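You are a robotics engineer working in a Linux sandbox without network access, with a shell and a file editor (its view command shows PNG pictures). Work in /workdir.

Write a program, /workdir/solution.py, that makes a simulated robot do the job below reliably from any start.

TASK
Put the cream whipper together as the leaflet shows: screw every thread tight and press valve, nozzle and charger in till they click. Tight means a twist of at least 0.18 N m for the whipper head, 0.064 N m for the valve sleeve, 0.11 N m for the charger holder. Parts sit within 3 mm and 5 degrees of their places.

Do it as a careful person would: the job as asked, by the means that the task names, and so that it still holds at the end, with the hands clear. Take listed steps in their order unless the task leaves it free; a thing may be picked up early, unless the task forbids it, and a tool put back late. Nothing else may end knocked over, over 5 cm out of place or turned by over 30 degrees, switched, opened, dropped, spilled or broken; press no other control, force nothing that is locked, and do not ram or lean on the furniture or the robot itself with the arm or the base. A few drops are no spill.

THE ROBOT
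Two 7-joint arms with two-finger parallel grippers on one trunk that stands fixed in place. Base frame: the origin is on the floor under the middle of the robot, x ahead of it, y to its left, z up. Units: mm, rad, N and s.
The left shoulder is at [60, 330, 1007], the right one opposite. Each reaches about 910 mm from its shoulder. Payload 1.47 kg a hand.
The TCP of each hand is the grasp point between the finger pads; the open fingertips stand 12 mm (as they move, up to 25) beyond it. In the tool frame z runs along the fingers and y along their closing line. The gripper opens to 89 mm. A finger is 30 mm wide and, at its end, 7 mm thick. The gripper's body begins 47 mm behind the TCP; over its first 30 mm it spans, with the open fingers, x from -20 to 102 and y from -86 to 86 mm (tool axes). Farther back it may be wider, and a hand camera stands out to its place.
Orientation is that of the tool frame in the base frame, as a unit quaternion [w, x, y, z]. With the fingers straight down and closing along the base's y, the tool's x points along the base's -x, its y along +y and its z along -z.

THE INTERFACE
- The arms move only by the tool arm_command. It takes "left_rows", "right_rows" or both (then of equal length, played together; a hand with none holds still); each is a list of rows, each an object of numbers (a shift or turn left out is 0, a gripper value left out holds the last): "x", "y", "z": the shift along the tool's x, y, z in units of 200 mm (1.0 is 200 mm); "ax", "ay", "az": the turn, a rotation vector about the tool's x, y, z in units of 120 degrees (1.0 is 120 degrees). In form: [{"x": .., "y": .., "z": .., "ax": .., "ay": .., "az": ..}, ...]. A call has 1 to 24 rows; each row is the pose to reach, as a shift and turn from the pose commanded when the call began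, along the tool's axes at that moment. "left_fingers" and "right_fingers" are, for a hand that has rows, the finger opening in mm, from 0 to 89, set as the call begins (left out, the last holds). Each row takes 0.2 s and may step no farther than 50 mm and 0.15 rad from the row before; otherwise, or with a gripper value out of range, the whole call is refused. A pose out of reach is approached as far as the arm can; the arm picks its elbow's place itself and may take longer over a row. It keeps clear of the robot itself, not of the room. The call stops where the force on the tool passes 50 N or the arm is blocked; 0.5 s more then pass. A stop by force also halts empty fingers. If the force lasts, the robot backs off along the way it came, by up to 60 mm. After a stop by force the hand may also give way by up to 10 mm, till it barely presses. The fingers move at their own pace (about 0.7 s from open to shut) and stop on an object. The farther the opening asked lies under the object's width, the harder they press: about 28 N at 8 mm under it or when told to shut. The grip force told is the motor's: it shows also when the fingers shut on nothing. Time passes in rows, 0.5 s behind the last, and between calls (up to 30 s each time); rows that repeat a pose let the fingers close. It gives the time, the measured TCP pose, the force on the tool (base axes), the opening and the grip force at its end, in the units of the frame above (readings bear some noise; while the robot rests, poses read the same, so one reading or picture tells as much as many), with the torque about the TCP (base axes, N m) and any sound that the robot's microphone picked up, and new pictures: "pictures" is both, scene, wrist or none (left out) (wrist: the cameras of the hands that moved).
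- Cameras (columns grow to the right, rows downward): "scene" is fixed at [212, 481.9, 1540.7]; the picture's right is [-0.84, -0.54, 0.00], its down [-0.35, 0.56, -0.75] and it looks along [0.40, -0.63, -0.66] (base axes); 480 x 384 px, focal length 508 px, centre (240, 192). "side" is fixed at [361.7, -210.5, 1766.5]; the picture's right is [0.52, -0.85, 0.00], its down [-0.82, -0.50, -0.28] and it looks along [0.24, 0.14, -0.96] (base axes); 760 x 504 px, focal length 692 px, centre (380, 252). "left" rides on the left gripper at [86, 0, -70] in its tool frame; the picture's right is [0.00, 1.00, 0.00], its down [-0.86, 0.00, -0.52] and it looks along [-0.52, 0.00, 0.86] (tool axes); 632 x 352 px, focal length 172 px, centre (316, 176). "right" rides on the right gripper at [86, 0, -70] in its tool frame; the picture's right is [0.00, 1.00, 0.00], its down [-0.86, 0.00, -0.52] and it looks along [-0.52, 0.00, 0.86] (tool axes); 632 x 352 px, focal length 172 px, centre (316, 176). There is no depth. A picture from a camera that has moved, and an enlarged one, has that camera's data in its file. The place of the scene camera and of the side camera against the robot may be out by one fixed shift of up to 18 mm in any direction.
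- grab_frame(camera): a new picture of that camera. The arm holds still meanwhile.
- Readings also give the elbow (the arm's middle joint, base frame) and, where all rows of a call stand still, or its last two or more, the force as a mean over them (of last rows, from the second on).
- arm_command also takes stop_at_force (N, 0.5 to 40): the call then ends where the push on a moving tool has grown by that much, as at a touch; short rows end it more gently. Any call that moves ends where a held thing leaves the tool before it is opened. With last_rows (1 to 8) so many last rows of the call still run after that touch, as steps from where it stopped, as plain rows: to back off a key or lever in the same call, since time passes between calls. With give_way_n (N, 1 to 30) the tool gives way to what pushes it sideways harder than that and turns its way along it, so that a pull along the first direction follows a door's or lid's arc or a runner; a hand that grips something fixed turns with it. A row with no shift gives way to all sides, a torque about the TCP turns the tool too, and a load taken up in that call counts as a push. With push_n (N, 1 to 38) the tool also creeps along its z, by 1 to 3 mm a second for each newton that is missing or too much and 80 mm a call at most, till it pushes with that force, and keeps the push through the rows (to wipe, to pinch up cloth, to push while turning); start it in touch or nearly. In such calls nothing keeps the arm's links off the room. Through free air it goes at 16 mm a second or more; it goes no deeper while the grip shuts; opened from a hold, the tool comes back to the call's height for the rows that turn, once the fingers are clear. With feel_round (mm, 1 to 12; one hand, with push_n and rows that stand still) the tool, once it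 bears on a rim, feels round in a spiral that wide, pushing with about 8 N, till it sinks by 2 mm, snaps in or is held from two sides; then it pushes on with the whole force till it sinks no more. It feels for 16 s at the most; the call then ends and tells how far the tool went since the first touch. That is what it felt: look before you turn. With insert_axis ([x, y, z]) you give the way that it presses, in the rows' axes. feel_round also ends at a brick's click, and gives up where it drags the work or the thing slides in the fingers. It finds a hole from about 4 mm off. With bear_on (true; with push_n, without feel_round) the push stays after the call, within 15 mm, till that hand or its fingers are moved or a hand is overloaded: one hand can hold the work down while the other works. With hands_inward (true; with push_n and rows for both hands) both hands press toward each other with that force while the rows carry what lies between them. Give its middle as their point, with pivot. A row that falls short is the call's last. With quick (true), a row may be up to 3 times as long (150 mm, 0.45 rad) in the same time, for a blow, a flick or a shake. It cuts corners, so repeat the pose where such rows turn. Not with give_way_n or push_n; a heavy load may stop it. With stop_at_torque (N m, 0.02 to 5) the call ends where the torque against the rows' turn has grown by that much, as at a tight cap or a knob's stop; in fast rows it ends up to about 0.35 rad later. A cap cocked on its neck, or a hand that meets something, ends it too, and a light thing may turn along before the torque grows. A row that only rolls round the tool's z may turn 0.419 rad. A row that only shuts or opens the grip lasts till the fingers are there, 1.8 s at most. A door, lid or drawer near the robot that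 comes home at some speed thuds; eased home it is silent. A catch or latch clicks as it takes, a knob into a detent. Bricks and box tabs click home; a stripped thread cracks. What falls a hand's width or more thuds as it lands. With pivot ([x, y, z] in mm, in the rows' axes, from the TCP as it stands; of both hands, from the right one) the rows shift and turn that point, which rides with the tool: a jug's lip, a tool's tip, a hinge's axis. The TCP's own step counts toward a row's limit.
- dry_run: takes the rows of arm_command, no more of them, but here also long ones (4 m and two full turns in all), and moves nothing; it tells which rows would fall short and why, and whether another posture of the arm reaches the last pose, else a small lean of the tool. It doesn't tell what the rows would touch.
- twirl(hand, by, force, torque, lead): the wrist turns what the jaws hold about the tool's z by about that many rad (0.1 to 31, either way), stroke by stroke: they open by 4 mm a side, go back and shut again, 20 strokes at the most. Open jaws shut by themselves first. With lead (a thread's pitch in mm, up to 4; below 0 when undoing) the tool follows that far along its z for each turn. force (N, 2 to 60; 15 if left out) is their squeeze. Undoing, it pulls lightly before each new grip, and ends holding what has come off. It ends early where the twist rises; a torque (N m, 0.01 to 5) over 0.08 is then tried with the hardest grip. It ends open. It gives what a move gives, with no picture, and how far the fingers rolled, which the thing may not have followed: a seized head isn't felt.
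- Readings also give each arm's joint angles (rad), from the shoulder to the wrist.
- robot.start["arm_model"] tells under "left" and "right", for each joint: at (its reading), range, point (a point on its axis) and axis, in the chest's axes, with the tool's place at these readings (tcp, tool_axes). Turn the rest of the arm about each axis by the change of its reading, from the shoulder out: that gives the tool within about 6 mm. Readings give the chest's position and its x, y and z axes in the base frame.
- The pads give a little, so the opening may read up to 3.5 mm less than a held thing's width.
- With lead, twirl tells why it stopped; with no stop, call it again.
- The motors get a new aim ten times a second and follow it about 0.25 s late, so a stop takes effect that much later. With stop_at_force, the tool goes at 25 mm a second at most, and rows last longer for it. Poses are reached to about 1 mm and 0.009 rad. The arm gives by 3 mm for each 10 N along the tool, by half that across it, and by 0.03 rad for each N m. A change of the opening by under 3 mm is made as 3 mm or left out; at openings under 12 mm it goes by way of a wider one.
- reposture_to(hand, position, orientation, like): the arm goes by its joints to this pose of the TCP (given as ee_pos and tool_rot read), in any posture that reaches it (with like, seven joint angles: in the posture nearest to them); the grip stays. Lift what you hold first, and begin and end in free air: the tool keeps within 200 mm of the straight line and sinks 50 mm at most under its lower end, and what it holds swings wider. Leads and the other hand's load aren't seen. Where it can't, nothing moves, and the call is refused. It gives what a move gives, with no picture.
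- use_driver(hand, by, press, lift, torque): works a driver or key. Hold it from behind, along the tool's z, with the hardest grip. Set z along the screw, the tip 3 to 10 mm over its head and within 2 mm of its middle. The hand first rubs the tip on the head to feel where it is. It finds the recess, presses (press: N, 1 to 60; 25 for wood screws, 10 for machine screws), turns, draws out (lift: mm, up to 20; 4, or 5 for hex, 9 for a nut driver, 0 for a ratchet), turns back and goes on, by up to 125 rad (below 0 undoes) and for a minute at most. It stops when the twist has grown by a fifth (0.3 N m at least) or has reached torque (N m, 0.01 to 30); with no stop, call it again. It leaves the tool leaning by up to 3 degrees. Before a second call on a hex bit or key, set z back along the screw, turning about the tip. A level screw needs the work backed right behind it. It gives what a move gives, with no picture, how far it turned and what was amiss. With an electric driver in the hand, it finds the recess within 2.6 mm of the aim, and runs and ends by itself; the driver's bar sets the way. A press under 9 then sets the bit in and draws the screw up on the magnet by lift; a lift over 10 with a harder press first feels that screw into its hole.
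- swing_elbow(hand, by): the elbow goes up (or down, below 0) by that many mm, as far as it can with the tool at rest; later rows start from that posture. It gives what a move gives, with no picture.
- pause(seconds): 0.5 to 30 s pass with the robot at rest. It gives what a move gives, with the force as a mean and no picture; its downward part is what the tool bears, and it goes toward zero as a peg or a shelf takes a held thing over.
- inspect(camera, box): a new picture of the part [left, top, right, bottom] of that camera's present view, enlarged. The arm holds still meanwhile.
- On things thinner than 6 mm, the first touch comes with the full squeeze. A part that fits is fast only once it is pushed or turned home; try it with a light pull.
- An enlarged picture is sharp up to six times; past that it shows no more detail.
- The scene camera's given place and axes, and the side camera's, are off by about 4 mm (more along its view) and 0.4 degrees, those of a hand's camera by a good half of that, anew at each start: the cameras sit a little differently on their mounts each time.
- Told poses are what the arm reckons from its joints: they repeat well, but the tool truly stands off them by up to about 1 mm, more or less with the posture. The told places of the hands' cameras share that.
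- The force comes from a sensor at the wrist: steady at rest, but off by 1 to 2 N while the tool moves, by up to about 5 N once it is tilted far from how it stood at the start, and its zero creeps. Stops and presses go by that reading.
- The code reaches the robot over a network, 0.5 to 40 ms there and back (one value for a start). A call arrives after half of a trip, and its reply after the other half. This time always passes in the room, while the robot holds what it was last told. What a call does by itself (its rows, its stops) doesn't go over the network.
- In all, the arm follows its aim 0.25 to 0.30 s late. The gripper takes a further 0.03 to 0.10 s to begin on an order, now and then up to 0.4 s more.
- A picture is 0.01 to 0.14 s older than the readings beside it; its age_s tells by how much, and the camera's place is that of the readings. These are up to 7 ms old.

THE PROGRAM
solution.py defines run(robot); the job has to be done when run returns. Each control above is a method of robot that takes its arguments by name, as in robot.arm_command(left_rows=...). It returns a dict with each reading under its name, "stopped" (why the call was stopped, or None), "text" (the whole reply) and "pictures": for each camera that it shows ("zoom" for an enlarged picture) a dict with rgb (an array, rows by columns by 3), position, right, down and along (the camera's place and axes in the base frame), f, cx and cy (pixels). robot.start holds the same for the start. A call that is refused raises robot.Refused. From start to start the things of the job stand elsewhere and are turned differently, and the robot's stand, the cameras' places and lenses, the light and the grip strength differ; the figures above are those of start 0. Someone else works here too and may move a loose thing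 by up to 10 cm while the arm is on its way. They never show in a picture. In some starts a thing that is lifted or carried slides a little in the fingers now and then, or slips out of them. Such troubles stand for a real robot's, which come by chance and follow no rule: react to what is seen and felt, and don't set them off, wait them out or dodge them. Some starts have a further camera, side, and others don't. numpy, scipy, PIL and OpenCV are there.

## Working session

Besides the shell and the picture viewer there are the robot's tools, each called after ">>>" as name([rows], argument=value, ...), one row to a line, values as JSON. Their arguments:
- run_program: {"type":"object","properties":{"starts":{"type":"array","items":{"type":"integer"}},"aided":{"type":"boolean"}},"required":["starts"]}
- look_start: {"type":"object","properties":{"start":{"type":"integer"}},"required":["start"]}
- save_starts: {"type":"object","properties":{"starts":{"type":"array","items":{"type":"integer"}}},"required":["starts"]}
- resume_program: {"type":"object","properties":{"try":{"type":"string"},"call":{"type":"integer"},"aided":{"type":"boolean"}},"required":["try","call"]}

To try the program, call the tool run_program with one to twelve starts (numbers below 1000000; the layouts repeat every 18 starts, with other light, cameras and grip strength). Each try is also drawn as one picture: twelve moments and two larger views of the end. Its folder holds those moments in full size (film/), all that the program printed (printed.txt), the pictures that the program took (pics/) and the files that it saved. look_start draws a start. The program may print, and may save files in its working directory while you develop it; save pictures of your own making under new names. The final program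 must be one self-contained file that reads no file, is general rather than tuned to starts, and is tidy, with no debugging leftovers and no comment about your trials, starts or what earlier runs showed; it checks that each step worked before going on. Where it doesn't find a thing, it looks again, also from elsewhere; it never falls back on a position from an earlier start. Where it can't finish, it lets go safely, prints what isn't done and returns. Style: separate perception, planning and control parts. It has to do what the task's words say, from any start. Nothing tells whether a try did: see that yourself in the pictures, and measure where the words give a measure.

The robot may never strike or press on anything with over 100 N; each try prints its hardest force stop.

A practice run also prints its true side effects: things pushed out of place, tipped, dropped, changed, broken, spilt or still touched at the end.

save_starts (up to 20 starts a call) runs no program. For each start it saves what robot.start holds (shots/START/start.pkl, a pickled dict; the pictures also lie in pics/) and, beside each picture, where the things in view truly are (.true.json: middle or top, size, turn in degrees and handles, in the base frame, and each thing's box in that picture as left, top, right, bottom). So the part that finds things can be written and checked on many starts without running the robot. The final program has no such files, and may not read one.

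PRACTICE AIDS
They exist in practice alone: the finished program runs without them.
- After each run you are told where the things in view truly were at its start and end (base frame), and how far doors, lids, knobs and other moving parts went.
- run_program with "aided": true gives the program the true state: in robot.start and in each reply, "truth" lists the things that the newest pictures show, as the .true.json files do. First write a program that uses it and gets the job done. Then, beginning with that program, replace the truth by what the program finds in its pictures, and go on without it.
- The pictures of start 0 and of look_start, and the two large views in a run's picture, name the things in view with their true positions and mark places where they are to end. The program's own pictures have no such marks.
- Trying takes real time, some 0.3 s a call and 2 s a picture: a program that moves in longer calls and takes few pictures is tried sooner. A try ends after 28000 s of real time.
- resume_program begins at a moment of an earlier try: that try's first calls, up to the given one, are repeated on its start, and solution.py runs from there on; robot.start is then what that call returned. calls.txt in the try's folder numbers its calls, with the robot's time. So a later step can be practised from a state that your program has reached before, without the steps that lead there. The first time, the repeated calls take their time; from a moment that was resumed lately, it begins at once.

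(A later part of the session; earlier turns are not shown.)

```bash
cd /workdir && cat src/h_cell.py; cat src/j_job.py
```

```text
from g_arm import *
# ---8<---
# ============================================================================ control: the two arms and what they know

PARKS = {'left': Pose([330.0, 330.0, 1120.0], tool_axes(0.0, 0.2)),
         'right': Pose([330.0, -400.0, 1120.0], tool_axes(0.0, 0.2))}
LOOKOUTS = {'left': [Pose([440.0, 130.0, 1155.0], tool_axes(0.0, 0.45)), Pose([480.0, 30.0, 1130.0], tool_axes(0.0, 0.7))],
            'right': [Pose([x, y, z], tool_axes(bearing, lean)) for x, y, z, bearing, lean in
                      ((455, -180, 1155, 0.0, 0.55), (455, 120, 1155, 0.0, 0.55),
                       (580, -400, 1155, 0.6, 0.4), (500, -560, 1155, 0.0, 0.45), (580, -30, 1130, 0.0, 0.15))]}
RIGHTMOST = -760.0


class Cell:
    """The two arms and what is known of the table before them."""

    def __init__(self, robot):
        readings = dict(robot.start)
        self.left, self.right = Arm(robot, 'left', readings), Arm(robot, 'right', readings)
        self.room = self.board = self.site = None
        self.poses = {}
        self.fitted = [BOTTLE]
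        self.steadying, self.setbacks = False, 0
        self.calibrated, self.examined, self.fast = set(), set(), set()
        self.failed_grasps = {part: [] for part in PARTS}
        self.used_places = {part: [] for part in PARTS}
        self.empty_places = {part: [] for part in PARTS}
        self.attempts, self.doubts = dict.fromkeys(PARTS, 0), dict.fromkeys(PARTS, 0)

    def other(self, arm):
        return self.left if arm is self.right else self.right

    def note(self, part, pose):
        """Record where a part is; what is fitted to the bottle goes with it."""
        self.poses[part] = pose
        if part is BOTTLE:
            self.poses.update({member: pose * SEATS[member].place for member in self.fitted})

    def forget(self, part):
        """Give up a part's place as mistaken, so that the next search looks elsewhere first."""
        self.empty_places[part].append(self.poses.pop(part)(part.middle))
        self.examined.discard(part)

    def doubt(self, part):
        """Have a part looked at again; the third time its place is given up."""
        self.examined.discard(part)
        self.doubts[part] += 1
        if self.doubts[part] % 3 == 0:
            self.forget(part)

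    def seat(self, part):
        return self.poses[BOTTLE] * SEATS[part].place

    def is_on_seat(self, part, pose):
        """Whether a part in some pose stands on its seat, fast or not."""
        held = self.seat(part).inverse() * pose
        off_centre, upright = (10.0, 0.8) if part is SEAL else (5.5, 0.94)
        return np.hypot(*held.p[:2]) < off_centre and held.z[2] > upright and -7.0 < held.p[2] < max(SEATS[part].entry - 2.0, 9.0)

    def loose(self):
        return [part for part in PARTS if part not in self.fitted]

    def may_lie(self, part, points):
        """Which points are on the table and not where a close look has just missed a part."""
        apart = [np.linalg.norm((points - place)[..., :2], axis=-1) > 30.0 for place in self.empty_places[part]]
        return np.all([self.room.may_hold(points)] + apart, axis=0)

    def ground_gap(self, part, pose):
        """How far a part in some pose would be from resting on the table or the board."""
        return float(clearance(pose(part.skin), 0.0, [(self.room.table, Pose([0, 0, 0])), (BOARD, self.board)]))

    def things(self, *without):
        return [(part, pose) for part, pose in self.poses.items() if part not in without]

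    def obstacles(self, *without):
        return [(BOARD, self.board)] + self.things(*without)

    def planner(self, arm, *without):
        """A planner among the known things and the other arm, which is taken as parked unless it steadies the bottle."""
        other = self.other(arm)
        park = PARKS[other.side]
        body = other.body() if self.steadying else arm_body(other.kinematics, other.kinematics.inverse(park), park, 89.0)
        return Planner(arm.kinematics, self.room, self.obstacles(*without) + body)

    def travel(self, arm, goal):
        """Take a hand to a pose with the other arm out of its way; an empty hand ends with the elbow up."""
        if not self.steadying:
            self.park(self.other(arm))
        self.take_route(arm, goal)
        if not arm.load and not self.straighten(arm):
            self.park(arm)
            self.take_route(arm, goal)
            self.straighten(arm)

    def take_route(self, arm, goal):
        arm.missed_goals.append(goal)
        legs = self.planner(arm).route(arm.aim, arm.joints, goal, arm.opening, arm.load)
        if legs is None:
            raise Setback('there is no free way for the hand')
        poses, step = [], 45.0 if not arm.load else 8.0 if arm.load.part is BOTTLE else 25.0
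        for leg in legs:
            poses += Planner.leg(*leg, step)
            poses.append(poses[-1])
        arm.expect_free(arm.play(poses[:-1]))
        if np.linalg.norm(arm.pose.p - goal.p) > 6.0 or np.linalg.norm(turn_vector(arm.pose.R.T @ goal.R)) > 0.08:
            raise Setback('the hand fell short of its goal')
        arm.missed_goals.pop()

    def straighten(self, arm):
        """Rows let the posture drift: bring the elbow back if the hand has room to sway. False if it is far gone."""
        if abs(arm.joints[2]) > 0.8:
            arm.call('swing_elbow', hand=arm.side, by=300.0)
        joints = arm.kinematics.inverse(arm.aim)
        drift = 0.0 if joints is None else np.abs(joints - arm.joints).max()
        if 0.3 < drift < 1.4:
            sway = [arm.kinematics.forward(arm.joints + share * (joints - arm.joints)) for share in (0.25, 0.5, 0.75)]
            if self.planner(arm).gap(sway, arm.opening).min() > 14.0:
                with contextlib.suppress(Setback):
                    arm.reposture(arm.aim)
        return drift < 1.4

    def park(self, arm):
        park = PARKS[arm.side]
        if np.linalg.norm(arm.aim.p - park.p) > 10.0:
            if self.room:
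                self.take_route(arm, park)
                self.straighten(arm)
            arm.reposture(park)

    def unsteady(self):
        """Take the left hand off the bottle and park it, once the right hand is out of its way."""
        if self.steadying:
            with contextlib.suppress(Setback):
                self.park(self.right)
            self.left.grip(85.0)
            for pose in hold_path(self.site.hold)[-2::-1]:
                if pose.p[2] > self.left.aim.p[2]:
                    self.left.go(pose)
            self.left.reposture(PARKS['left'])
            self.steadying = False


# ============================================================================ control: looking

def calibrate(cell, arm):
    for pose in LOOKOUTS[arm.side]:
        if arm not in cell.calibrated:
            look_out(cell, arm, pose)
            if arm.calibrate():
                cell.calibrated.add(arm)
    if arm not in cell.calibrated:
        raise Setback(f'the {arm.side} camera does not show its fingers')


def look_out(cell, arm, pose):
    if cell.room:
        cell.travel(arm, pose)
    else:
        cell.park(cell.other(arm))
    arm.reposture(pose)


def survey(cell):
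    """Look over the whole table, from more and more sides, until every part is found."""
    cell.unsteady()
    calibrate(cell, cell.right)
    views, missing = [], [part for part in (BOTTLE, HEAD, SEAL, HOLDER, CHARGER, SLEEVE, NOZZLE, VALVE) if part not in cell.poses]
    for pose in LOOKOUTS['right']:
        look_out(cell, cell.right, pose)
        views.append(cell.right.panorama())
        if len(views) < 2:
            continue
        if cell.room is None:
            cell.room, cell.board = find_room(views)
        corners = np.array([[cell.room.front - 40.0, RIGHTMOST], [cell.room.front + 380.0, cell.room.left + 50.0]])
        for part in missing:
            if part not in cell.poses:
                found = locate(part, views, corners.mean(axis=0), np.ptp(corners, axis=0) / 2,
                               functools.partial(cell.may_lie, part), cell.things())
                if found and found[0].support > (FAINT if pose is LOOKOUTS['right'][-1] else SURE):
                    cell.note(part, found[0].pose)
        if len(cell.poses) == len(PARTS):
            return
    cell.empty_places = {part: [] for part in PARTS}
    raise Setback('not found: ' + ', '.join(part.name for part in PARTS if part not in cell.poses))


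def find_room(views):
    front, left = find_table(views)
    scale, leaflet = find_back_row(views, front, left)
    board = find_board(views, np.array([front + 140.0, left - 330.0]), np.array([80.0, 260.0]))
    return Room(front, left, scale, leaflet), board


def viewpoints(cell, arm, part, distances):
    """Poses that show a part from two sides, other ones after a setback, and a lying holder from one end too."""
    planner, pose = cell.planner(arm), cell.poses[part]

    def from_side(aside):
        return planner.viewpoint(pose(part.middle), part.span, 0.6 * aside, distances, arm.missed_goals)

    outward = unit((pose(part.middle) - arm.kinematics.shoulder) * [1, 1, 0])
    across = rot_z(0.5 * np.sin(2.4 * cell.setbacks)) @ np.cross(UP, outward)
    tools = [from_side(side * across) for side in (-1, 1)]
    if part is HOLDER and abs(pose.z @ outward) > 0.6 and all(tools):
        tools.append(from_side(-np.sign(pose.z @ outward) * pose.z))
    return sorted(filter(None, tools), key=lambda tool: np.linalg.norm(tool.p - arm.aim.p))


def best_eye(cell, part):
    """The arm whose camera gets the better view of a part."""
    for distances in ((200.0, 245.0, 300.0), (370.0, 450.0)):
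        for arm in [cell.right] if cell.steadying else [cell.right, cell.left]:
            if len(viewpoints(cell, arm, part, distances)) >= 2:
                return arm
    return cell.right


def blockers_of(cell, part):
    """The things that may hide a part."""
    middle = cell.poses[part](part.middle)
    near = [(other, pose) for other, pose in cell.things(part)
            if np.linalg.norm(pose(other.middle) - middle) < other.span + part.span + 0.6 * other.length]
    if SCALE.distance(cell.room.scale.local(middle)) < part.span + 10.0:
        near.append((SCALE, cell.room.scale))
    return near + (cell.left.body()[:1] if cell.steadying else [])


def examine(cell, part, arm=None):
    """Look at a part closely from two sides, and farther afield if it isn't there; gives the close views."""
    arm = arm or best_eye(cell, part)
    calibrate(cell, arm)
    wide = False
    for _ in range(4):
        before, views = cell.poses[part](part.middle), []
        for pose in viewpoints(cell, arm, part, (300.0, 370.0, 450.0) if wide else (200.0, 245.0, 300.0, 370.0, 450.0)):
            cell.travel(arm, pose)
            views.append(arm.look(before, 560.0 if wide else max(250.0, 3.2 * part.length)))
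        sighting = recognise(cell, part, views, 140.0 if wide else 60.0) if views else None
        if sighting:
            cell.note(part, sighting.pose)
            if not wide and np.linalg.norm(sighting.pose(part.middle) - before) < 35.0:
                refit_surroundings(cell, part, views)
                cell.examined.add(part)
                return views
        elif wide:
            break
        wide = sighting is None
    cell.forget(part)
    raise Setback(f'the {part.name} is not where it was')


def recognise(cell, part, views, reach):
    """The best sighting of a part near where it was, or None."""
    pose, blockers = cell.poses[part], blockers_of(cell, part)

    def around(floor=TABLE, allowed=cell.room.may_hold):
        return locate(part, views, pose(part.middle), np.array([reach, reach]), allowed, cell.things(part), floor)

    def over_head(points):
        return np.linalg.norm((points - cell.seat(HEAD).p)[..., :2], axis=-1) < HEAD.radius + 12.0

    def sunk_in_head(seen):
        return HEAD.solids[0].distance(cell.seat(HEAD).local(seen(part.skin))).min() < -4.5

    if part in SLENDER and BOTTLE in cell.poses and pose.p[2] > TABLE + BOTTLE.length:
        sight_whipper(cell, views, [(part, pose)])
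        found = refine(part, [pose, cell.seat(part)], views, blockers)
        if found[0].support < PLAUSIBLE or not cell.is_on_seat(part, found[0].pose):
            found += around() + around(cell.seat(HEAD).p[2] + HEAD.length + 4.0, over_head)
        found = [sighting for sighting in found if not sunk_in_head(sighting.pose)]
    else:
        found = refine(part, variants(part, pose), views, blockers)
        if found[0].support < SURE or on_end(part, found[0].pose) or part not in cell.examined:
            found += around()
    best = max(found, key=lambda sighting: sighting.support, default=Sighting(pose, 0.0))
    if part is SEAL:
        # From above it looks alike either way up; the height of its flange tells.
        flipped = refine(part, [best.pose * Pose([0, 0, 17.0], rot_y(np.pi))], views, blockers)[0]
        best = min(best, flipped, key=lambda sighting: abs(cell.ground_gap(part, sighting.pose)) - sighting.pose.z[2])
    elif 1.5 < abs(cell.ground_gap(part, best.pose)) < 12.0:
        # One view tells no depth, or may take the part's shadow for the part: try the ground along each line of sight.
        sights = [best.pose(part.middle) - view.camera.p for view in views]
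        starts = [best.pose.shifted(-cell.ground_gap(part, best.pose) / sight[2] * sight) for sight in sights]
        choices = [best, refine(part, starts, views, blockers)[0]] if len(views) > 1 else [best._replace(pose=starts[0])]
        best = max(choices, key=lambda sighting: sighting.support)
    return Sighting(seated(cell, part, best.pose, views, blockers), best.support) if best.support > PLAUSIBLE else None


def seated(cell, part, pose, views, blockers):
    """A sighted pose, corrected by the knowledge that the part rests on the table or the board."""
    for _ in range(2):
        if abs(cell.ground_gap(part, pose)) > 3.0:
            break
        pose = levelled(part, pose)
        pose = pose.shifted(-cell.ground_gap(part, pose) * UP)
        pose = fit(part, pose, views, (2.0, 1.5), spread((3.0, 3.0, 0.01), (1e-3, 1e-3, 0.1)), blockers)
    return pose


def confirm(cell, arm, part, views):
    """A last look at a part from where the hand is, which adds to earlier views unless the part has moved."""
    pose, blockers = cell.poses[part], blockers_of(cell, part)
    view = arm.look(pose(part.middle), max(160.0, 2.8 * part.length))
    slack = spread(3.0, 1e-4 if part is BOTTLE and not overturned(part, pose) else 0.1)
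    pose = fit(part, pose, views + [view], (3.0, 2.0, 1.0), slack, blockers)
    if support(part, pose, [view], blockers) < 0.22:
        raise Setback(f'the {part.name} has moved')
    cell.note(part, seated(cell, part, pose, views + [view], blockers))


def refit_surroundings(cell, part, views):
    """Bring the board, the scale and a part's neighbours up to date from close views of it."""
    middle = cell.poses[part](part.middle)
< truncated lines 315-346 >
..._in_hand(part, held, view)
    if sighting.support < 0.2:
        raise Setback(f'the {part.name} does not show in the hand')
    arm.load = arm.load._replace(held=sighting.pose)
from i_handle import *
# ---8<---
# ============================================================================ control: fitting

# tight is the twist asked for, step the turn between two measurings of it, tips the fingertips' height on the part,
# lift what frees them between strokes.
Thread = namedtuple('Thread', 'pitch tight step tips lift')
THREADS = {HEAD: Thread(3.0, 0.18, 0.035, 8.0, 12.0), SLEEVE: Thread(1.5, 0.064, 0.06, 16.0, 0.0),
           HOLDER: Thread(2.0, 0.11, 0.06, 66.5, 0.0)}
THREAD_TURNS = 3.0
# For the parts that click: the fingertips' height for a pinch from above, and the lean in degrees that calls for one.
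Click = namedtuple('Click', 'tips lean')
CLICKS = {VALVE: Click(13.0, 5.0), NOZZLE: Click(3.0, 3.2), CHARGER: Click(40.0, 5.0)}


def put_on(cell):
    """Set the right hand's load on its seat, and press it in if it is one that clicks."""
    arm, part = cell.right, cell.right.load.part
    for _ in range(3):
        cell.travel(arm, lookout(part, plan_fitting(cell)))
        view = arm.look(cell.seat(part).p, 200.0)
        sight_whipper(cell, [view], [(part, arm.pose * arm.load.held)], yaw_slack=0.002)
        sight_load(arm)
        tool = plan_fitting(cell)
        above = tool.shifted((SEATS[part].entry + 7.0) * UP)
        arm.go(above, 12.0)
        if lower(cell, tool):
            let_go(cell, arm, arm.load.width + 12.0)
            cell.note(part, Pose(cell.seat(part).p + slack_of(part) * UP, cell.poses[part].R))
            return
        arm.go(Pose(np.r_[arm.aim.p[:2], above.p[2] + 9.0], arm.aim.R), 5.0)
    raise Setback(f'the {part.name} did not go onto its seat')


def plan_fitting(cell):
    tool = cell.planner(cell.right).fitting_pose(cell.right.load, cell.poses[BOTTLE])
    if tool is None:
        raise Setback(f'the {cell.right.load.part.name} cannot be fitted as it is held')
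    return tool


def slack_of(part):
    """How far above its seat a part rests before it is screwed down."""
    return THREAD_TURNS * THREADS[part].pitch if part in THREADS else 0.0


def lower(cell, tool):
    """Bring the load down by feel, toward the tool's pose for its seat; tells whether it went in."""
    arm, part = cell.right, cell.right.load.part
    entry, heard = SEATS[part].entry, len(arm.sounds)

    def height():
        return arm.pose.p[2] - tool.p[2]

    def push(force, **options):
        arm.follow([arm.aim], push_n=force, insert_axis=(-UP @ arm.aim.R).tolist(), **options)

    arm.touch(tool.shifted((slack_of(part) - 2.0) * UP), 3.0, 1.5)
    if part is SEAL:
        return height() < entry + 1.5
    if part in THREADS:
        if height() > slack_of(part) + 2.5:
            push(6.0, feel_round=3.0)
            arm.touch(Pose(np.r_[arm.aim.p[:2], tool.p[2] + slack_of(part) - 2.0], arm.aim.R), 3.0, 1.5)
        return height() < slack_of(part) + 4.5
    if not note_snap(cell, part, heard):
        push(13.0, feel_round=3.0)
    return note_snap(cell, part, heard) or height() < entry - 4.0


def note_snap(cell, part, since):
    """Whether a part is fast, which it is once it has been heard to click."""
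    if 'snap' in cell.right.sounds[since:]:
        cell.fast.add(part)
    return part in cell.fast


def straddling(cell, direction, tolerance, wish):
    """The right hand's bearing with the fingers to both sides of a direction and the wrist wound back about as wished."""
    radial = azimuth(cell.poses[BOTTLE].p - cell.right.kinematics.shoulder)
    bearings = radial + np.linspace(-2.6, 2.6, 105)
    return min(bearings[np.abs(np.sin(bearings - direction)) <= tolerance], key=lambda b: abs(b - radial - wish))


def free_opening(part):
    """The opening at which the fingers can go round a part on the whipper."""
    return 89.0 if part is HEAD else 2 * part.radius + 12.0


def hover(cell, part, bearing, opening=None):
    """Bring the right hand, pointing down, over a part that stands on its seat."""
    cell.right.spread(free_opening(part) if opening is None else opening)
    cell.travel(cell.right, Pose(cell.poses[part](part.length * UP) + 52.0 * UP, tool_axes(bearing)))


def press(cell, part):
    """Push a part that stands on its seat home from above, with the fingertips."""
    arm, pose, opening = cell.right, cell.poses[part], 30.0 if part is SEAL else 0.0
    hover(cell, part, straddling(cell, azimuth(pose.z) + np.pi / 2, 0.1 if part is SEAL else 1.0, 0.0), opening)
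    home, heard = Pose(cell.seat(part).p + (part.length + finger_tip(opening)) * UP, arm.aim.R), len(arm.sounds)
    arm.touch(Pose(np.r_[arm.aim.p[:2], home.p[2] - 2.0], home.R), 3.0, 2.0)
    inward = (home.p - arm.aim.p) * [1, 1, 0] * (part is SEAL)
    arm.follow([arm.aim.shifted(share * inward) for share in ramp(np.arange(12), 3, 9)], push_n=6.0 if part is SEAL else 18.0)
    note_snap(cell, part, heard)
    arm.go(arm.aim.shifted(30.0 * UP), 10.0)


def rolled(tool, angle, pitch=0.0):
    return tool * Pose([0, 0, pitch * angle / (2 * np.pi)], rot_z(angle))


def roll(cell, angle, step):
    arm = cell.right
    angles = np.linspace(0.0, angle, int(abs(angle) / step) + 2)[1:]
    arm.expect_free(arm.play([rolled(arm.aim, so_far) for so_far in angles]))


@contextlib.contextmanager
def holding(cell, part, tips, bearing, lift, slant=UP):
    """Grip a part on the whipper from above, with the fingertips at some height over its seat; then let go and rise.

    Gives the tool's pose that would hold the part upright.
    """
    arm, width, seat = cell.right, 2 * GRIP_ZONES[part].radius, cell.seat(part).p
    upright = Pose(seat + (tips + finger_tip(width)) * UP, tool_axes(bearing))
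    roll(cell, cell.planner(arm).stance(arm.aim, arm.joints)[6] - bearing, 0.4)
    if arm.touch(upright.turned(align(UP, slant), seat), 5.0, 4.0) > 2.0:
        raise Setback(f'the fingers met something on their way round the {part.name}')
    try:
        arm.grip(width - 10.0)
        if abs(arm.opening - width) > 3.5:
            raise Setback(f'the fingers did not close on the {part.name}')
        yield upright
    finally:
        arm.grip(free_opening(part))
    arm.go(arm.aim.shifted(lift * UP))


def screw(cell, part):
    """Turn a part down its thread from above, stroke by stroke, until it is tight."""
    arm, thread, pose = cell.right, THREADS[part], cell.poses[part]
    slack, turned = np.clip(pose.p[2] - cell.seat(part).p[2], 0.0, slack_of(part)), 0.0

    def wound_back():
        return straddling(cell, azimuth(pose.R[:, 1]) - turned, 0.5 if part is HEAD else 1.0, 2.6)

    hover(cell, part, wound_back())
    zero = arm.twist()
    while turned < 2 * np.pi * (THREAD_TURNS + 1.5):
        height = max(slack - thread.pitch * turned / (2 * np.pi), 0.75 * thread.pitch)
        with holding(cell, part, height + thread.tips, wound_back(), thread.lift):
            start = arm.joints[6]
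            seated = run_down(arm, thread)
            tight = seated and part is not HOLDER and tighten(arm, thread, zero)
            turned += max(arm.joints[6] - start, 0.3)
        if seated and part is HOLDER:
            # The nozzle leaves room for a deep grip only while the fingers stand to both sides of it.
            with holding(cell, part, 52.0, straddling(cell, azimuth(cell.seat(part).R[:, 0]) + 0.3, 0.05, 0.5), 17.0):
                tight = tighten(arm, thread, zero)
        cell.note(part, Pose(pose.p - min(slack, thread.pitch * turned / (2 * np.pi)) * UP, rot_z(-turned) @ pose.R))
        if tight:
            cell.fast.add(part)
            arm.go(arm.aim.shifted(35.0 * UP))
            return
    raise Setback(f'the {part.name} did not come tight')


def run_down(arm, thread):
    """Turn as far as the wrist goes; tells whether the twist rose on the way."""
    angles = np.arange(0.2, min(2.1 - arm.joints[6], 4.85), 0.2)
    reply = arm.follow([rolled(arm.aim, angle, thread.pitch) for angle in angles],
                       stop_at_torque=float(np.clip(0.8 * thread.tight, 0.08, 0.12)))
    if reply['stopped'] and 'torque' not in reply['stopped']:
        arm.expect_free(reply)
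    return bool(reply['stopped'])


def tighten(arm, thread, zero):
    """Turn on in small steps, measuring the twist; tells whether it is well over what is asked."""
    twists = [0.0]
    while len(twists) < 0.7 / thread.step and max(twists) < 1.4 * thread.tight + 0.04:
        arm.follow([rolled(arm.aim, thread.step)])
        twists.append(arm.twist() - zero)
    return max(twists) > 1.15 * thread.tight + 0.02


def swivel(cell, angle):
    """Turn the whole whipper clockwise by its head, in the loosened left hand."""
    pose = cell.poses[HEAD]
    bearing = straddling(cell, azimuth(pose.R[:, 1]), 0.2, angle / 2)
    hover(cell, HEAD, bearing)
    with holding(cell, HEAD, THREADS[HEAD].tips + 2.0, bearing, 45.0):
        try:
            cell.left.grip(70.0)
            roll(cell, angle, 0.1)
        finally:
            cell.left.grip(45.0)
    cell.note(HEAD, Pose(pose.p, rot_z(-angle) @ pose.R))


def is_hemmed_in(cell, part):
    """Whether a part has a tall neighbour on the other boss."""
    return part is CHARGER or CHARGER in cell.fitted


def square(cell, part):
    """Set a leaning part upright by pinching it from above, and push it home in that grip."""
    arm, pose, heard = cell.right, cell.poses[part], len(cell.right.sounds)
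    along = azimuth(cell.seat(part).R[:, 0]) if is_hemmed_in(cell, part) else azimuth(pose.z) + np.pi / 2
    bearing = straddling(cell, along, 0.1, 0.0)
    slant = unit(UP + pose.z @ heading(bearing) * heading(bearing))
    rise = 0.0 if part in cell.fast else np.clip(pose.p[2] - cell.seat(part).p[2], 0.0, SEATS[part].entry)
    hover(cell, part, bearing)
    with holding(cell, part, rise + CLICKS[part].tips, bearing, 55.0, slant) as upright:
        arm.go(upright, 2.0)
        arm.follow([arm.aim] * 12, push_n=13.0)
    note_snap(cell, part, heard)


# ============================================================================ the job

def is_home(cell, part):
    rise = (cell.poses[part](part.middle) - cell.seat(part)(part.middle))[2]
    return rise < 2.0 if part is SEAL else rise < 3.0 and part in cell.fast


def fit_next(cell):
    """One step toward having the leaflet's next part fitted, while the left hand steadies the bottle."""
    part, arm = cell.loose()[0], cell.right
    views = examine(cell, part, arm)
    if np.linalg.norm(cell.poses[part].p - cell.seat(part).p) < 30.0:
        sight_whipper(cell, views, [(part, cell.poses[part])])
    if is_on_whipper(cell, part) and (is_home(cell, part) or cell.attempts[part] < 5):
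        fasten(cell, part)
        return
    plan, stuck = next_relay(cell, [part], [arm])
    if plan:
        relay(cell, plan)
    elif stuck:
        cell.unsteady()
    else:
        pick(cell, arm, part, fitting_grasp(cell, part), views)
        put_on(cell)


def fasten(cell, part):
    """One step toward having a part, just seen on its seat, fast and straight."""
    cell.attempts[part] += 1
    pose, home = cell.poses[part], is_home(cell, part)
    askew, lean = wrap(azimuth(pose.R[:, 0]) - WHIPPER_YAW), np.degrees(angle_between(pose.z, UP))
    leaning = part in CLICKS and lean > CLICKS[part].lean and not (home and part is VALVE)
    if leaning and cell.attempts[part] < 4:
        square(cell, part)
    elif not home:
        pinched = part in CLICKS and (is_hemmed_in(cell, part) or cell.attempts[part] % 2 == 0)
        (screw if part in THREADS else square if pinched else press)(cell, part)
    elif part is HEAD and abs(askew) > np.radians(28.0) and cell.attempts[part] < 5:
        swivel(cell, askew)
    else:
        cell.fitted.append(part)
        yaw = azimuth(cell.poses[part if part is HEAD else BOTTLE].R[:, 0])
        cell.note(BOTTLE, Pose(cell.poses[BOTTLE].p, rot_z(yaw)))
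        print(f'The {part.name} is fitted.')
        if part is HOLDER:
            # The work beside the nozzle may have knocked it askew, so it is checked once more.
            cell.fitted.remove(NOZZLE)
            cell.attempts[NOZZLE] = 0


def get_clear(cell, arm):
    """Draw a hand away from whatever it is close to."""
    planner = cell.planner(arm)
    if planner.gap([arm.aim], arm.opening, arm.load)[0] < 9.0:
        ways = [[arm.aim.shifted(share * 50.0 * unit(way)) for share in (0.1, 0.3, 0.6, 1.0)]
                for way in (-arm.aim.z, UP, UP - arm.aim.z)]
        arm.go(max(ways, key=lambda way: np.minimum(planner.gap(way, arm.opening, arm.load), 9.0).sum())[-1], 8.0)


def recover(cell):
    """After a setback: end with empty hands in free air, and a guess at where a lost part has gone."""
    for arm in ([cell.right] if cell.steadying else [cell.right, cell.left]) if cell.room else []:
        if arm.load and not arm.has_hold():
            part, pose = arm.load.part, arm.pose * arm.load.held
            arm.load = None
            cell.note(part, pose.shifted((TABLE - pose(part.skin)[:, 2].min()) * UP))
            if part is not BOTTLE and np.linalg.norm((pose.p - cell.seat(part).p)[:2]) < 12.0:
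                cell.note(part, Pose(cell.seat(part).p + slack_of(part) * UP, pose.R))
            cell.examined.discard(part)
        get_clear(cell, arm)
        if not arm.load and abs(arm.joints[2]) > 1.0:
            arm.move(Pose(np.r_[arm.aim.p[:2], 1120.0], arm.aim.R))
            arm.reposture(PARKS[arm.side])
        if arm.load:
            put_away(cell, arm)


def search(cell):
    """Look for what is missing; the part whose turn it is may have stayed on its seat."""
    part = cell.loose()[0]
    if cell.site and BOTTLE in cell.poses and part not in cell.poses:
        cell.note(part, cell.seat(part).shifted(slack_of(part) * UP))
        with contextlib.suppress(Setback):
            examine(cell, part)
            return
    survey(cell)


def advance(cell):
    if len(cell.poses) < len(PARTS):
        search(cell)
    elif cell.steadying:
        fit_next(cell)
    else:
        lay_out(cell)


def finish(cell):
    """Leave the work with the hands empty and clear."""
    for step in (lambda: recover(cell), cell.unsteady, lambda: cell.park(cell.right), lambda: cell.park(cell.left)):
        try:
            step()
        except Setback as reason:
            print(f'While drawing back: {reason}.')


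def run(robot):
    cell, shaken = Cell(robot), False
    for _ in range(150):
        if not cell.loose() or cell.setbacks > 20:
            break
        try:
            if shaken:
                recover(cell)
            shaken = False
            advance(cell)
        except Setback as reason:
            print(f'Setback: {reason}.')
            cell.setbacks, shaken = cell.setbacks + 1, True
    finish(cell)
    undone = ', '.join(part.name for part in cell.loose())
    print(f'Not fitted: {undone}.' if undone else 'The whipper is together.')
```

```bash
cd /workdir && tail -25 runs/056_start104/log.txt | cut -c1-220; echo; tail -25 runs/056_start109/log.txt | cut -c1-220; sed -n 312,349p src/h_cell.py; cat shim.py
```

```text
  618 #385   holds w13.7 f20.9
  625 #387 BUTTER valve [ 735.3 -298.2  858.3]
  626 #388 >> Setback: injected: the held thing left the tool 3.
  628 #389 -
  642 #395   see valve at [ 777.3 -282.4  786.7] tilt90 az-100 ERR[-3.7  5.6 -0.3] t90 s0.60 [392, 395]
  652 #401   see valve at [ 780.5 -289.1  786.8] tilt90 az172 ERR[-0.5 -1.1 -0.2] t90 s0.96 [397, 401]
  667 #408 -
  667 #408 >> Setback: the valve cannot be grasped.
  667 #408 -
  678 #412   see valve at [ 780.6 -289.3  786.7] tilt90 az171 ERR[-0.4 -1.3 -0.3] t90 s0.94 [410, 412]
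  678 #412 -
  678 #412 >> Setback: the valve cannot be grasped.
  678 #412 -
  691 #417   see valve at [ 780.9 -289.2  786.7] tilt90 az174 ERR[-0.1 -1.2 -0.3] t90 s0.92 [414, 417]
  691 #417 -
  691 #417 >> Setback: the valve cannot be grasped.
  691 #417 -
  699 #421   whipper s0.63 head at [ 634.6 -292.9  920. ] tilt0 az-95 ERR[-0.4 -0.9 -0. ] t0 dyaw1
  699 #421   see valve NONE [419, 421]
  704 #425   whipper s0.60 head at [ 634.4 -293.3  920. ] tilt0 az-94 ERR[-0.6 -1.3 -0. ] t0 dyaw2
  704 #425   see valve at [ 775.3 -291.5  790. ] tilt43 az-2 ERR[-5.7 -3.5  3. ] t90 s0.64 [423, 425]
  715 #430   see valve at [ 780.8 -289.1  786.7] tilt90 az171 ERR[-0.2 -1.1 -0.3] t90 s0.98 [427, 430]
  715 #430 -
  715 #430 >> Setback: the valve cannot be grasped.
  715 #430 END real 919s cpu 127s

  748 #421 PICK right head cost0.1 open69 lean0
  756 #424   confirm head at [ 685.3 -176.4  800. ] tilt0 az105 ERR[-0.7  0.6 -0. ] t0 dyaw0
  762 #428   holds w56.8 f28.4
  765 #430 BUTTER head [ 704.4 -183.9  840.5]
  767 #431 >> Setback: injected: the held thing left the tool 2.
  768 #432 -
  782 #439   see head at [ 777.4 -180.3  810. ] tilt148 az78 ERR[-5.6 -1.3  4. ] t149 dyaw5 s0.64 [435, 439]
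  796 #444   see head at [ 780.9 -177.8  806.5] tilt151 az23 ERR[-2.1  1.2  0.5] t149 dyaw7 s0.81 [442, 444]
  824 #452 -
  824 #452 >> Setback: the head cannot be grasped.
  824 #452 -
  832 #456   see head at [ 781.8 -178.8  805.9] tilt150 az25 ERR[-1.2  0.2 -0.1] t149 dyaw-2 s0.78 [454, 456]
  832 #456 -
  832 #456 >> Setback: the head cannot be grasped.
  832 #456 -
  846 #460   see head at [ 781.1 -178.4  806.3] tilt151 az23 ERR[-1.9  0.6  0.3] t149 dyaw5 s0.82 [458, 460]
  846 #460 -
  846 #460 >> Setback: the head cannot be grasped.
  846 #460 -
  865 #465   see head NONE [462, 465]
  878 #470   see head at [ 774.3 -178.   809.1] tilt154 az-13 ERR[-8.7  1.   3.1] t149 dyaw33 s1.09 [467, 470]
  890 #474   see head at [ 781.5 -178.3  806.5] tilt150 az21 ERR[-1.5  0.7  0.5] t149 dyaw5 s0.83 [472, 474]
  890 #474 -
  890 #474 >> Setback: the head cannot be grasped.
  890 #474 END real 1051s cpu 215s
def refit_surroundings(cell, part, views):
    """Bring the board, the scale and a part's neighbours up to date from close views of it."""
    middle = cell.poses[part](part.middle)
    if BOARD.distance(cell.board.local(middle)) < 60.0:
        cell.board = fit_level(BOARD, cell.board, views, (4.0, 2.0, 1.5), cell.things())
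    if SCALE.distance(cell.room.scale.local(middle)) < 60.0:
        cell.room.scale = fit_level(SCALE, cell.room.scale, views, (4.0, 2.0, 1.5), cell.things())
    for other, pose in cell.things(part, *cell.fitted):
        if other.distance(pose.local(middle)) < part.span + 25.0:
            blockers = blockers_of(cell, other)
            sighting = refine(other, [pose], views, blockers)[0]
            if sighting.support > SURE:
                cell.note(other, seated(cell, other, sighting.pose, views, blockers))


def sight_whipper(cell, views, blockers=(), yaw_slack=0.15):
    """Bring the whipper's place and turn up to date, and make the views agree on it; gives how well they bear it out."""
    members = [(part, SEATS[part].place) for part in cell.fitted]
    body, blockers = Assembly(members), list(blockers) + (cell.left.body()[:1] if cell.steadying else [])
    slack = spread((4.0, 4.0, 0.05), (1e-3, 1e-3, yaw_slack if HEAD in cell.fitted else 1e-4))
    pose = fit(body, cell.poses[BOTTLE], views, (5.0, 3.0, 1.5), slack, blockers)
    quality = support(body, pose, views, blockers)
    if quality > 0.2:
        cell.note(BOTTLE, pose)
        for view in views if len(views) > 1 else ():
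            shown = fit(body, pose, [view], (4.0, 2.0, 1.5), spread((3.0, 3.0, 0.01), 1e-4, view.camera.R), blockers)
            view.camera = view.camera.shifted(pose.p - shown.p)
    return quality


def sight_load(arm):
    """See how the load sits in the fingers now."""
    part, held = arm.load.part, arm.load.held
    view = arm.look(arm.pose(held(part.middle)), max(110.0, 2.6 * part.length))
    sighting = find_in_hand(part, held, view)
    if sighting.support < 0.2:
        raise Setback(f'the {part.name} does not show in the hand')
    arm.load = arm.load._replace(held=sighting.pose)
"""Dev wrapper: logs, truth comparison, state saving, resume."""
import sys,time,pickle,os,traceback,copy
sys.path[:0]=['/workdir','/workdir/src']
import j_job as J,h_cell as H,i_handle as I,g_arm as G,d_find as D,f_plan as F
from j_job import *
np.set_printoptions(precision=1,suppress=True,linewidth=200)
NAMES={p.name:p for p in PARTS}
class S: k=0; n=0; t=0; T={}; views=[]; cell=None; log=None; trace=None; states={}; fits=[]
def log(*a): print('%5.0f #%d'%(S.t,S.n),*a,file=S.log,flush=True)
def patch(n,f):
    for m in (D,F,G,H,I,J):
        if hasattr(m,n): setattr(m,n,f)
_call=G.Arm.call
def call(a,name,**k):
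    who=[]; f=sys._getframe(1)
    while f and len(who)<3:
        if f.f_code.co_name not in('follow','play','move','<listcomp>','call','picture','w','<lambda>'): who.append(f.f_code.co_name)
        f=f.f_back
    try: r=_call(a,name,**k)
    except Setback as e: print('REFUSED',name,e,file=S.trace,flush=True); raise
    S.k+=name=='inspect'; S.n+=1; S.t=r.get('t',S.t)
    for t in r.get('truth') or []: S.T[t['name'].split()[-1]]=dict(t,n=S.n)
    a.readings.pop('truth',None)
    if name!='inspect':
        q=a.kinematics.inverse(a.pose,0.,0.); dq=np.abs(a.joints-q).max() if q is not None else 9
        print('%d %.1f %s %s %s p%s b%.0f l%.0f dq%.2f F%s Tz%.3f w%.1f/%.1f %s %s %s'%(S.n,S.t,a.side[0],name[:5],'<'.join(who),a.pose.p,np.degrees(azimuth(a.pose.R[:,1]))+90,np.degrees(angle_between(a.pose.z,-UP)),dq,a.reading('force'),a.reading('ft_torque')[2],a.opening,a.reading('grip_force'),(r['stopped'] or '').split('):')[-1].split(';')[0][:60],r.get('heard') or '',[v for k,v in r.items() if 'first touch' in k] or ''),file=S.trace,flush=True)
    if r.get('heard'): log('  heard',r['heard'],'in',who)
    if r.get('stopped') and not any(w in r['stopped'] for w in('as much as was asked','torque grew','it sank')): log('  STOP',r['stopped'].split(';')[0][:110],who)
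    return r
G.Arm.call=call
_view=G.Arm.view
def view(a,p):
    v=_view(a,p); v.n=S.n
    S.views.append(dict(n=S.n,k=S.k-1,side=a.side,tcp=a.pose.p,opening=a.opening,mount=(a.mount.p,a.mount.R),wood=a.wood,truth=dict(S.T),
        meta={k:x for k,x in p.items() if k!='rgb'},rgb=cv2.imencode('.png',p['rgb'])[1] if p['rgb'].shape[1]>700 else None,who=sys._getframe(2).f_code.co_name,
        poses={k.name:(q.p,q.R) for k,q in S.cell.poses.items()},load=a.load and (a.load.part.name,a.load.held.p,a.load.held.R)))
    return v
G.Arm.view=view
def centre(part,pose): return pose(part.middle+([0,9,6] if part is HEAD else 0))
def err(part,pose):
    t=S.T.get(part.name); c=centre(part,pose); tilt=np.degrees(angle_between(pose.z,UP))
    s='%s at %s tilt%.0f az%.0f'%(part.name,c,tilt,np.degrees(azimuth(pose.z if tilt>45 else pose.R[:,0])))
    if t and S.n-t['n']<25:
        s+=' ERR%s t%s'%(c-t['centre'],t['tilt'])
        if part is HEAD: s+=' dyaw%.0f'%np.degrees(wrap(azimuth(pose.R[:,0])-np.radians(t['yaw'])))
    return s
def wrapf(n,after=None,before=None):
    f=getattr(J,n)
    def w(*a,**k):
        if before: before(*a)
        r=f(*a,**k)
        if after: after(r,*a)
        return r
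    patch(n,w)
def rec(r,cell,part,views,reach):
    log('  see',*([err(part,r.pose),'s%.2f'%r.support] if r else [part.name,'NONE']),[v.n for v in views])
    S.fits.append(('see',part.name,[v.n for v in views],r and (r.pose.p,r.pose.R)))
wrapf('recognise',rec)
wrapf('survey',lambda r,c:[log('  survey',err(p,q)) for p,q in c.poses.items()]+[log('  room',c.room.front,c.room.left,c.room.scale.p,c.room.leaflet.p,c.board.p)],lambda c:log('SURVEY'))
wrapf('confirm',lambda r,c,a,p,v:log('  confirm',err(p,c.poses[p])))
def sw(r,c,*a):
    q=c.poses[BOTTLE]; log('  whipper s%.2f'%r,err(HEAD,c.poses[HEAD]) if HEAD in c.fitted else err(BOTTLE,q))
wrapf('sight_whipper',sw)
def fh(r,part,held,view):
    log('  inhand s%.2f'%r.support,err(part,view.tool*r.pose),'moved',r.pose(part.middle)-held(part.middle),'%.1fdeg'%np.degrees(angle_between(r.pose.z,held.z)),view.n)
wrapf('find_in_hand',fh)
wrapf('pick',lambda r,c,a,p,g,v:log('  holds w%.1f f%.1f'%(a.opening,a.reading('grip_force'))),lambda c,a,p,g,v:log('PICK',a.side,p.name,'cost%.1f open%.0f lean%.0f'%(g.cost,g.opening,np.degrees(angle_between(g.tool.z,-UP)))))
wrapf('put_down',None,lambda c,a,rest:log('PUT',rest(a.load.part.middle)))
wrapf('steady_bottle',lambda r,c:log('  steady w%.1f f%.1f'%(c.left.opening,c.left.reading('grip_force')),c.site.place),lambda c:log('STEADY'))
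wrapf('lower',lambda r,c,tool:log('  lower',r,'off',c.right.pose.p-tool.p))
wrapf('press',None,lambda c,p:log('PRESS',p.name)); wrapf('screw',None,lambda c,p:(log('SCREW',p.name),TW.clear()))
_tw=G.Arm.twist; TW=[]
def tw(a): TW.append(_tw(a)); return TW[-1]
G.Arm.twist=tw
def st(r,a,thread,zero):
    log('  stroke',r,' '.join('%.0f'%(1000*(x-zero)) for x in TW[1:])); del TW[1:]
wrapf('tighten',st); wrapf('swivel',None,lambda c,a:log('PRESS swivel %.2f'%a)); wrapf('square',None,lambda c,p:log('PRESS square'))
_route=Planner.route
def route(*a):
    t=time.time(); r=_route(*a); t=time.time()-t
    if r is None or t>4: log('  route',r and len(r),'%.0fs'%t,a[1].p,a[3].p)
    return r
Planner.route=route
P=lambda q:q and (q.p,q.R)
def dump(c):
    arm=lambda a:dict(mount=P(a.mount),wood=a.wood,aim=P(a.aim),cal=a in c.calibrated,load=a.load and(a.load.part.name,P(a.load.held),a.load.width))
    N=lambda x:[p.name for p in x]
    return dict(arms=[arm(c.left),arm(c.right)],room=c.room and (c.room.front,c.room.left,P(c.room.scale),P(c.room.leaflet)),board=P(c.board),site=c.site and (c.site.place,P(c.site.hold)),
      poses={p.name:P(q) for p,q in c.poses.items()},fitted=N(c.fitted),steadying=c.steadying,examined=N(c.examined),fast=N(c.fast),readings={k:v for k,v in c.right.readings.items() if k not in('pictures','text')},T=dict(S.T))
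def undump(c,d):
    for a,e in zip((c.left,c.right),d['arms']):
        a.mount,a.wood,a.aim=Pose(*e['mount']),e['wood'],Pose(*e['aim'])
        if e['cal']: c.calibrated.add(a)
        if e['load']: a.load=Load(NAMES[e['load'][0]],Pose(*e['load'][1]),e['load'][2])
    if d['room']: c.room=Room(d['room'][0],d['room'][1],Pose(*d['room'][2]),Pose(*d['room'][3])); c.board=Pose(*d['board'])
    if d['site']: h=Pose(*d['site'][1]); c.site=Site(d['site'][0],h,arm_body(c.left.kinematics,c.left.kinematics.inverse(h),h,62.))
    c.poses={NAMES[k]:Pose(*q) for k,q in d['poses'].items()}; c.fitted=[NAMES[k] for k in d['fitted']]; c.steadying=d['steadying']
    c.examined={NAMES[k] for k in d['examined']}; c.fast={NAMES[k] for k in d['fast']}
def adv(c): S.states[S.n]=dump(c); log('-')
wrapf('advance',None,adv)
SB=[]
def pr(s):
    log('>>',s); SB.append(s)
    if len(SB)>=4 and len(set(SB[-4:]))==1: raise KeyboardInterrupt
J.print=pr
def run(robot,resume=None,steps=None):
    S.log,S.trace=open('log.txt','w'),open('trace.txt','w'); C=H.Cell; t0=time.time()
    def mk(robot):
        if resume:
            d=pickle.load(open(f'/workdir/runs/{resume[0]}/dev.pkl','rb'))['states'][resume[1]]
            class R: start=dict(d['readings'],**{k:v for k,v in robot.start.items() if k!='pictures'}); __getattr__=lambda s,k:getattr(robot,k)
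            c=C(R()); undump(c,d); S.n=resume[1]
        else: c=C(robot)
        S.cell=c; return c
    J.Cell=mk
    if steps:
        f=J.advance; k=[0]
        def w(c):
            k[0]+=1
            if k[0]>steps: S.states[S.n]=dump(c); log('-'); raise KeyboardInterrupt
            f(c)
        J.advance=w
    try: J.run(robot)
    except KeyboardInterrupt: pass
    except Exception: log('CRASH',traceback.format_exc()); print(traceback.format_exc()[-600:])
    log('END real %.0fs cpu %.0fs'%(time.time()-t0,time.process_time()))
    pickle.dump(dict(states=S.states,views=S.views,fits=S.fits),open('dev.pkl','wb'))
def fault(name,lean,height,times=1,skip=0):
    """dev: instead of fitting a part, tip it over above a free place and let it fall"""
    f=J.put_on; left=[times]
    def w(c):
        a=c.right; part=a.load.part
        if part.name!=name or not left[0]: return f(c)
        left[0]-=1
        for rest in resting_places(part,np.array([c.room.front+150,-380.,780]),c.room,c.board,c.obstacles()+crowding(c.site))[::7]:
            for b in (0.,.5,-.5,1.):
                R=tool_axes(b,np.radians(lean)); t=Pose(rest.p+height*UP-R@a.load.held(part.middle),R); pl=c.planner(a)
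                if pl.reaches(t,0.) and pl.gap([t],89.,a.load)[0]>3 and pl.route(a.aim,a.joints,t,a.opening,a.load):
                    log('FAULT',t.p); c.travel(a,t); a.grip(85.); a.call('pause',seconds=2.); raise Setback('injected drop')
        log('no fault pose'); return f(c)
    J.put_on=w
def capsize(names):
    """dev: before the bottle is steadied/moved, turn parts over gently by 'righting' them the wrong way"""
    f=J.lay_out; todo=list(names)
    def w(c):
        if not todo or c.site is None: return f(c)
        part=NAMES[todo[0]]
        if part not in c.examined: examine(c,part); return
        if part is not BOTTLE and (np.linalg.norm(c.poses[BOTTLE].p-c.site.place)>12): return f(c)
        todo.pop(0); a=c.right; views=examine(c,part,a); true=c.poses[part]
        flip=Pose(2*part.middle,rot_y(np.pi)); virt=true*flip
        for g in c.planner(a,part).grasps(part,virt,'move'):
            if c.planner(a,part).is_open(g,part,true,1.): break
        else: log('no capsize grasp'); return
        log('CAPSIZE',part.name); pick(c,a,part,g,views); L=a.load
        for rest in resting_places(part,true.p,c.room,c.board,c.obstacles()+([] if part is BOTTLE else crowding(c.site)))[::3]:
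          if c.room.inset(rest.p)<90: continue
          for yaw in (0,1.5,-1.5,3.1):
            tool=rest*Pose([0,0,0],rot_z(yaw))*flip*L.held.inverse(); lean=turn_vector(align(tool.z,-UP))
            tool=tool.turned(turn(max(np.linalg.norm(lean)-(1.2 if part is SEAL else .7),0)*unit(lean)),rest(part.middle))
            tool=tool.shifted((rest.p[2]+(14 if part is SEAL else 4)-(tool*L.held)(part.skin)[:,2].min())*UP); pl=c.planner(a)
            if pl.reaches(tool) and pl.gap([tool],L.width+14,L)[0]>1.5 and pl.gap([tool.shifted(20*UP)],L.width,L)[0]>9:
                c.travel(a,tool.shifted(20*UP)); a.go(tool,5.); let_go(c,a,L.width+14); c.note(part,rest); c.examined.discard(part); return
        log('no capsize place'); raise Setback('x')
    J.lay_out=w
def pinches(names):
    """dev: move parts by diagonal pinches"""
    f=J.lay_out; todo=list(names)
    def w(c):
        if c.site is None: return f(c)
        if not todo: raise KeyboardInterrupt
        name,lo,hi=todo.pop(0); part=NAMES[name]; a=best_eye(c,part); views=examine(c,part,a); pose=c.poses[part]
        for g in c.planner(a,part).grasps(part,pose,'free'):
            sk=np.degrees(np.arccos(abs(g.tool.R[:,1]@pose.z)))
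            if lo<sk<hi and angle_between(g.tool.z,-UP)>0.15:
                rest=staging_place(c,a,load_of(part,pose,g),pose(part.middle)+[0,40,0])
                if rest: break
        else: log('no pinch',name); return
        log('PINCH',name,'skew%.0f w%.1f'%(sk,g.width)); pick(c,a,part,g,views); put_down(c,a,rest); examine(c,part,a)
    J.lay_out=w
def butter(p=0.5,most=5,who=('put_on',)):
    """dev: let go of the load at a random row of a carry"""
    f=G.Arm.play; rng=np.random.default_rng(); left=[most]
    def w(a,poses,*r,**k):
        fr=sys._getframe(1)
        if a.load and a.load.part is not BOTTLE and fr.f_code.co_name=='take_route' and fr.f_back.f_back.f_code.co_name in who and left[0] and len(poses)>6 and rng.random()<p:
            left[0]-=1; n=int(rng.integers(3,len(poses)))
            if n>4: f(a,poses[:n-3])
            a.follow(poses[max(n-3,0) if n>4 else 0:n],a.opening+(22 if a.load.part is SEAL else 9)); log('BUTTER',a.load.part.name,a.pose.p); a.call('pause',seconds=1.)
            raise Setback('injected: the held thing left the tool %d'%left[0])
        return f(a,poses,*r,**k)
    G.Arm.play=w
```

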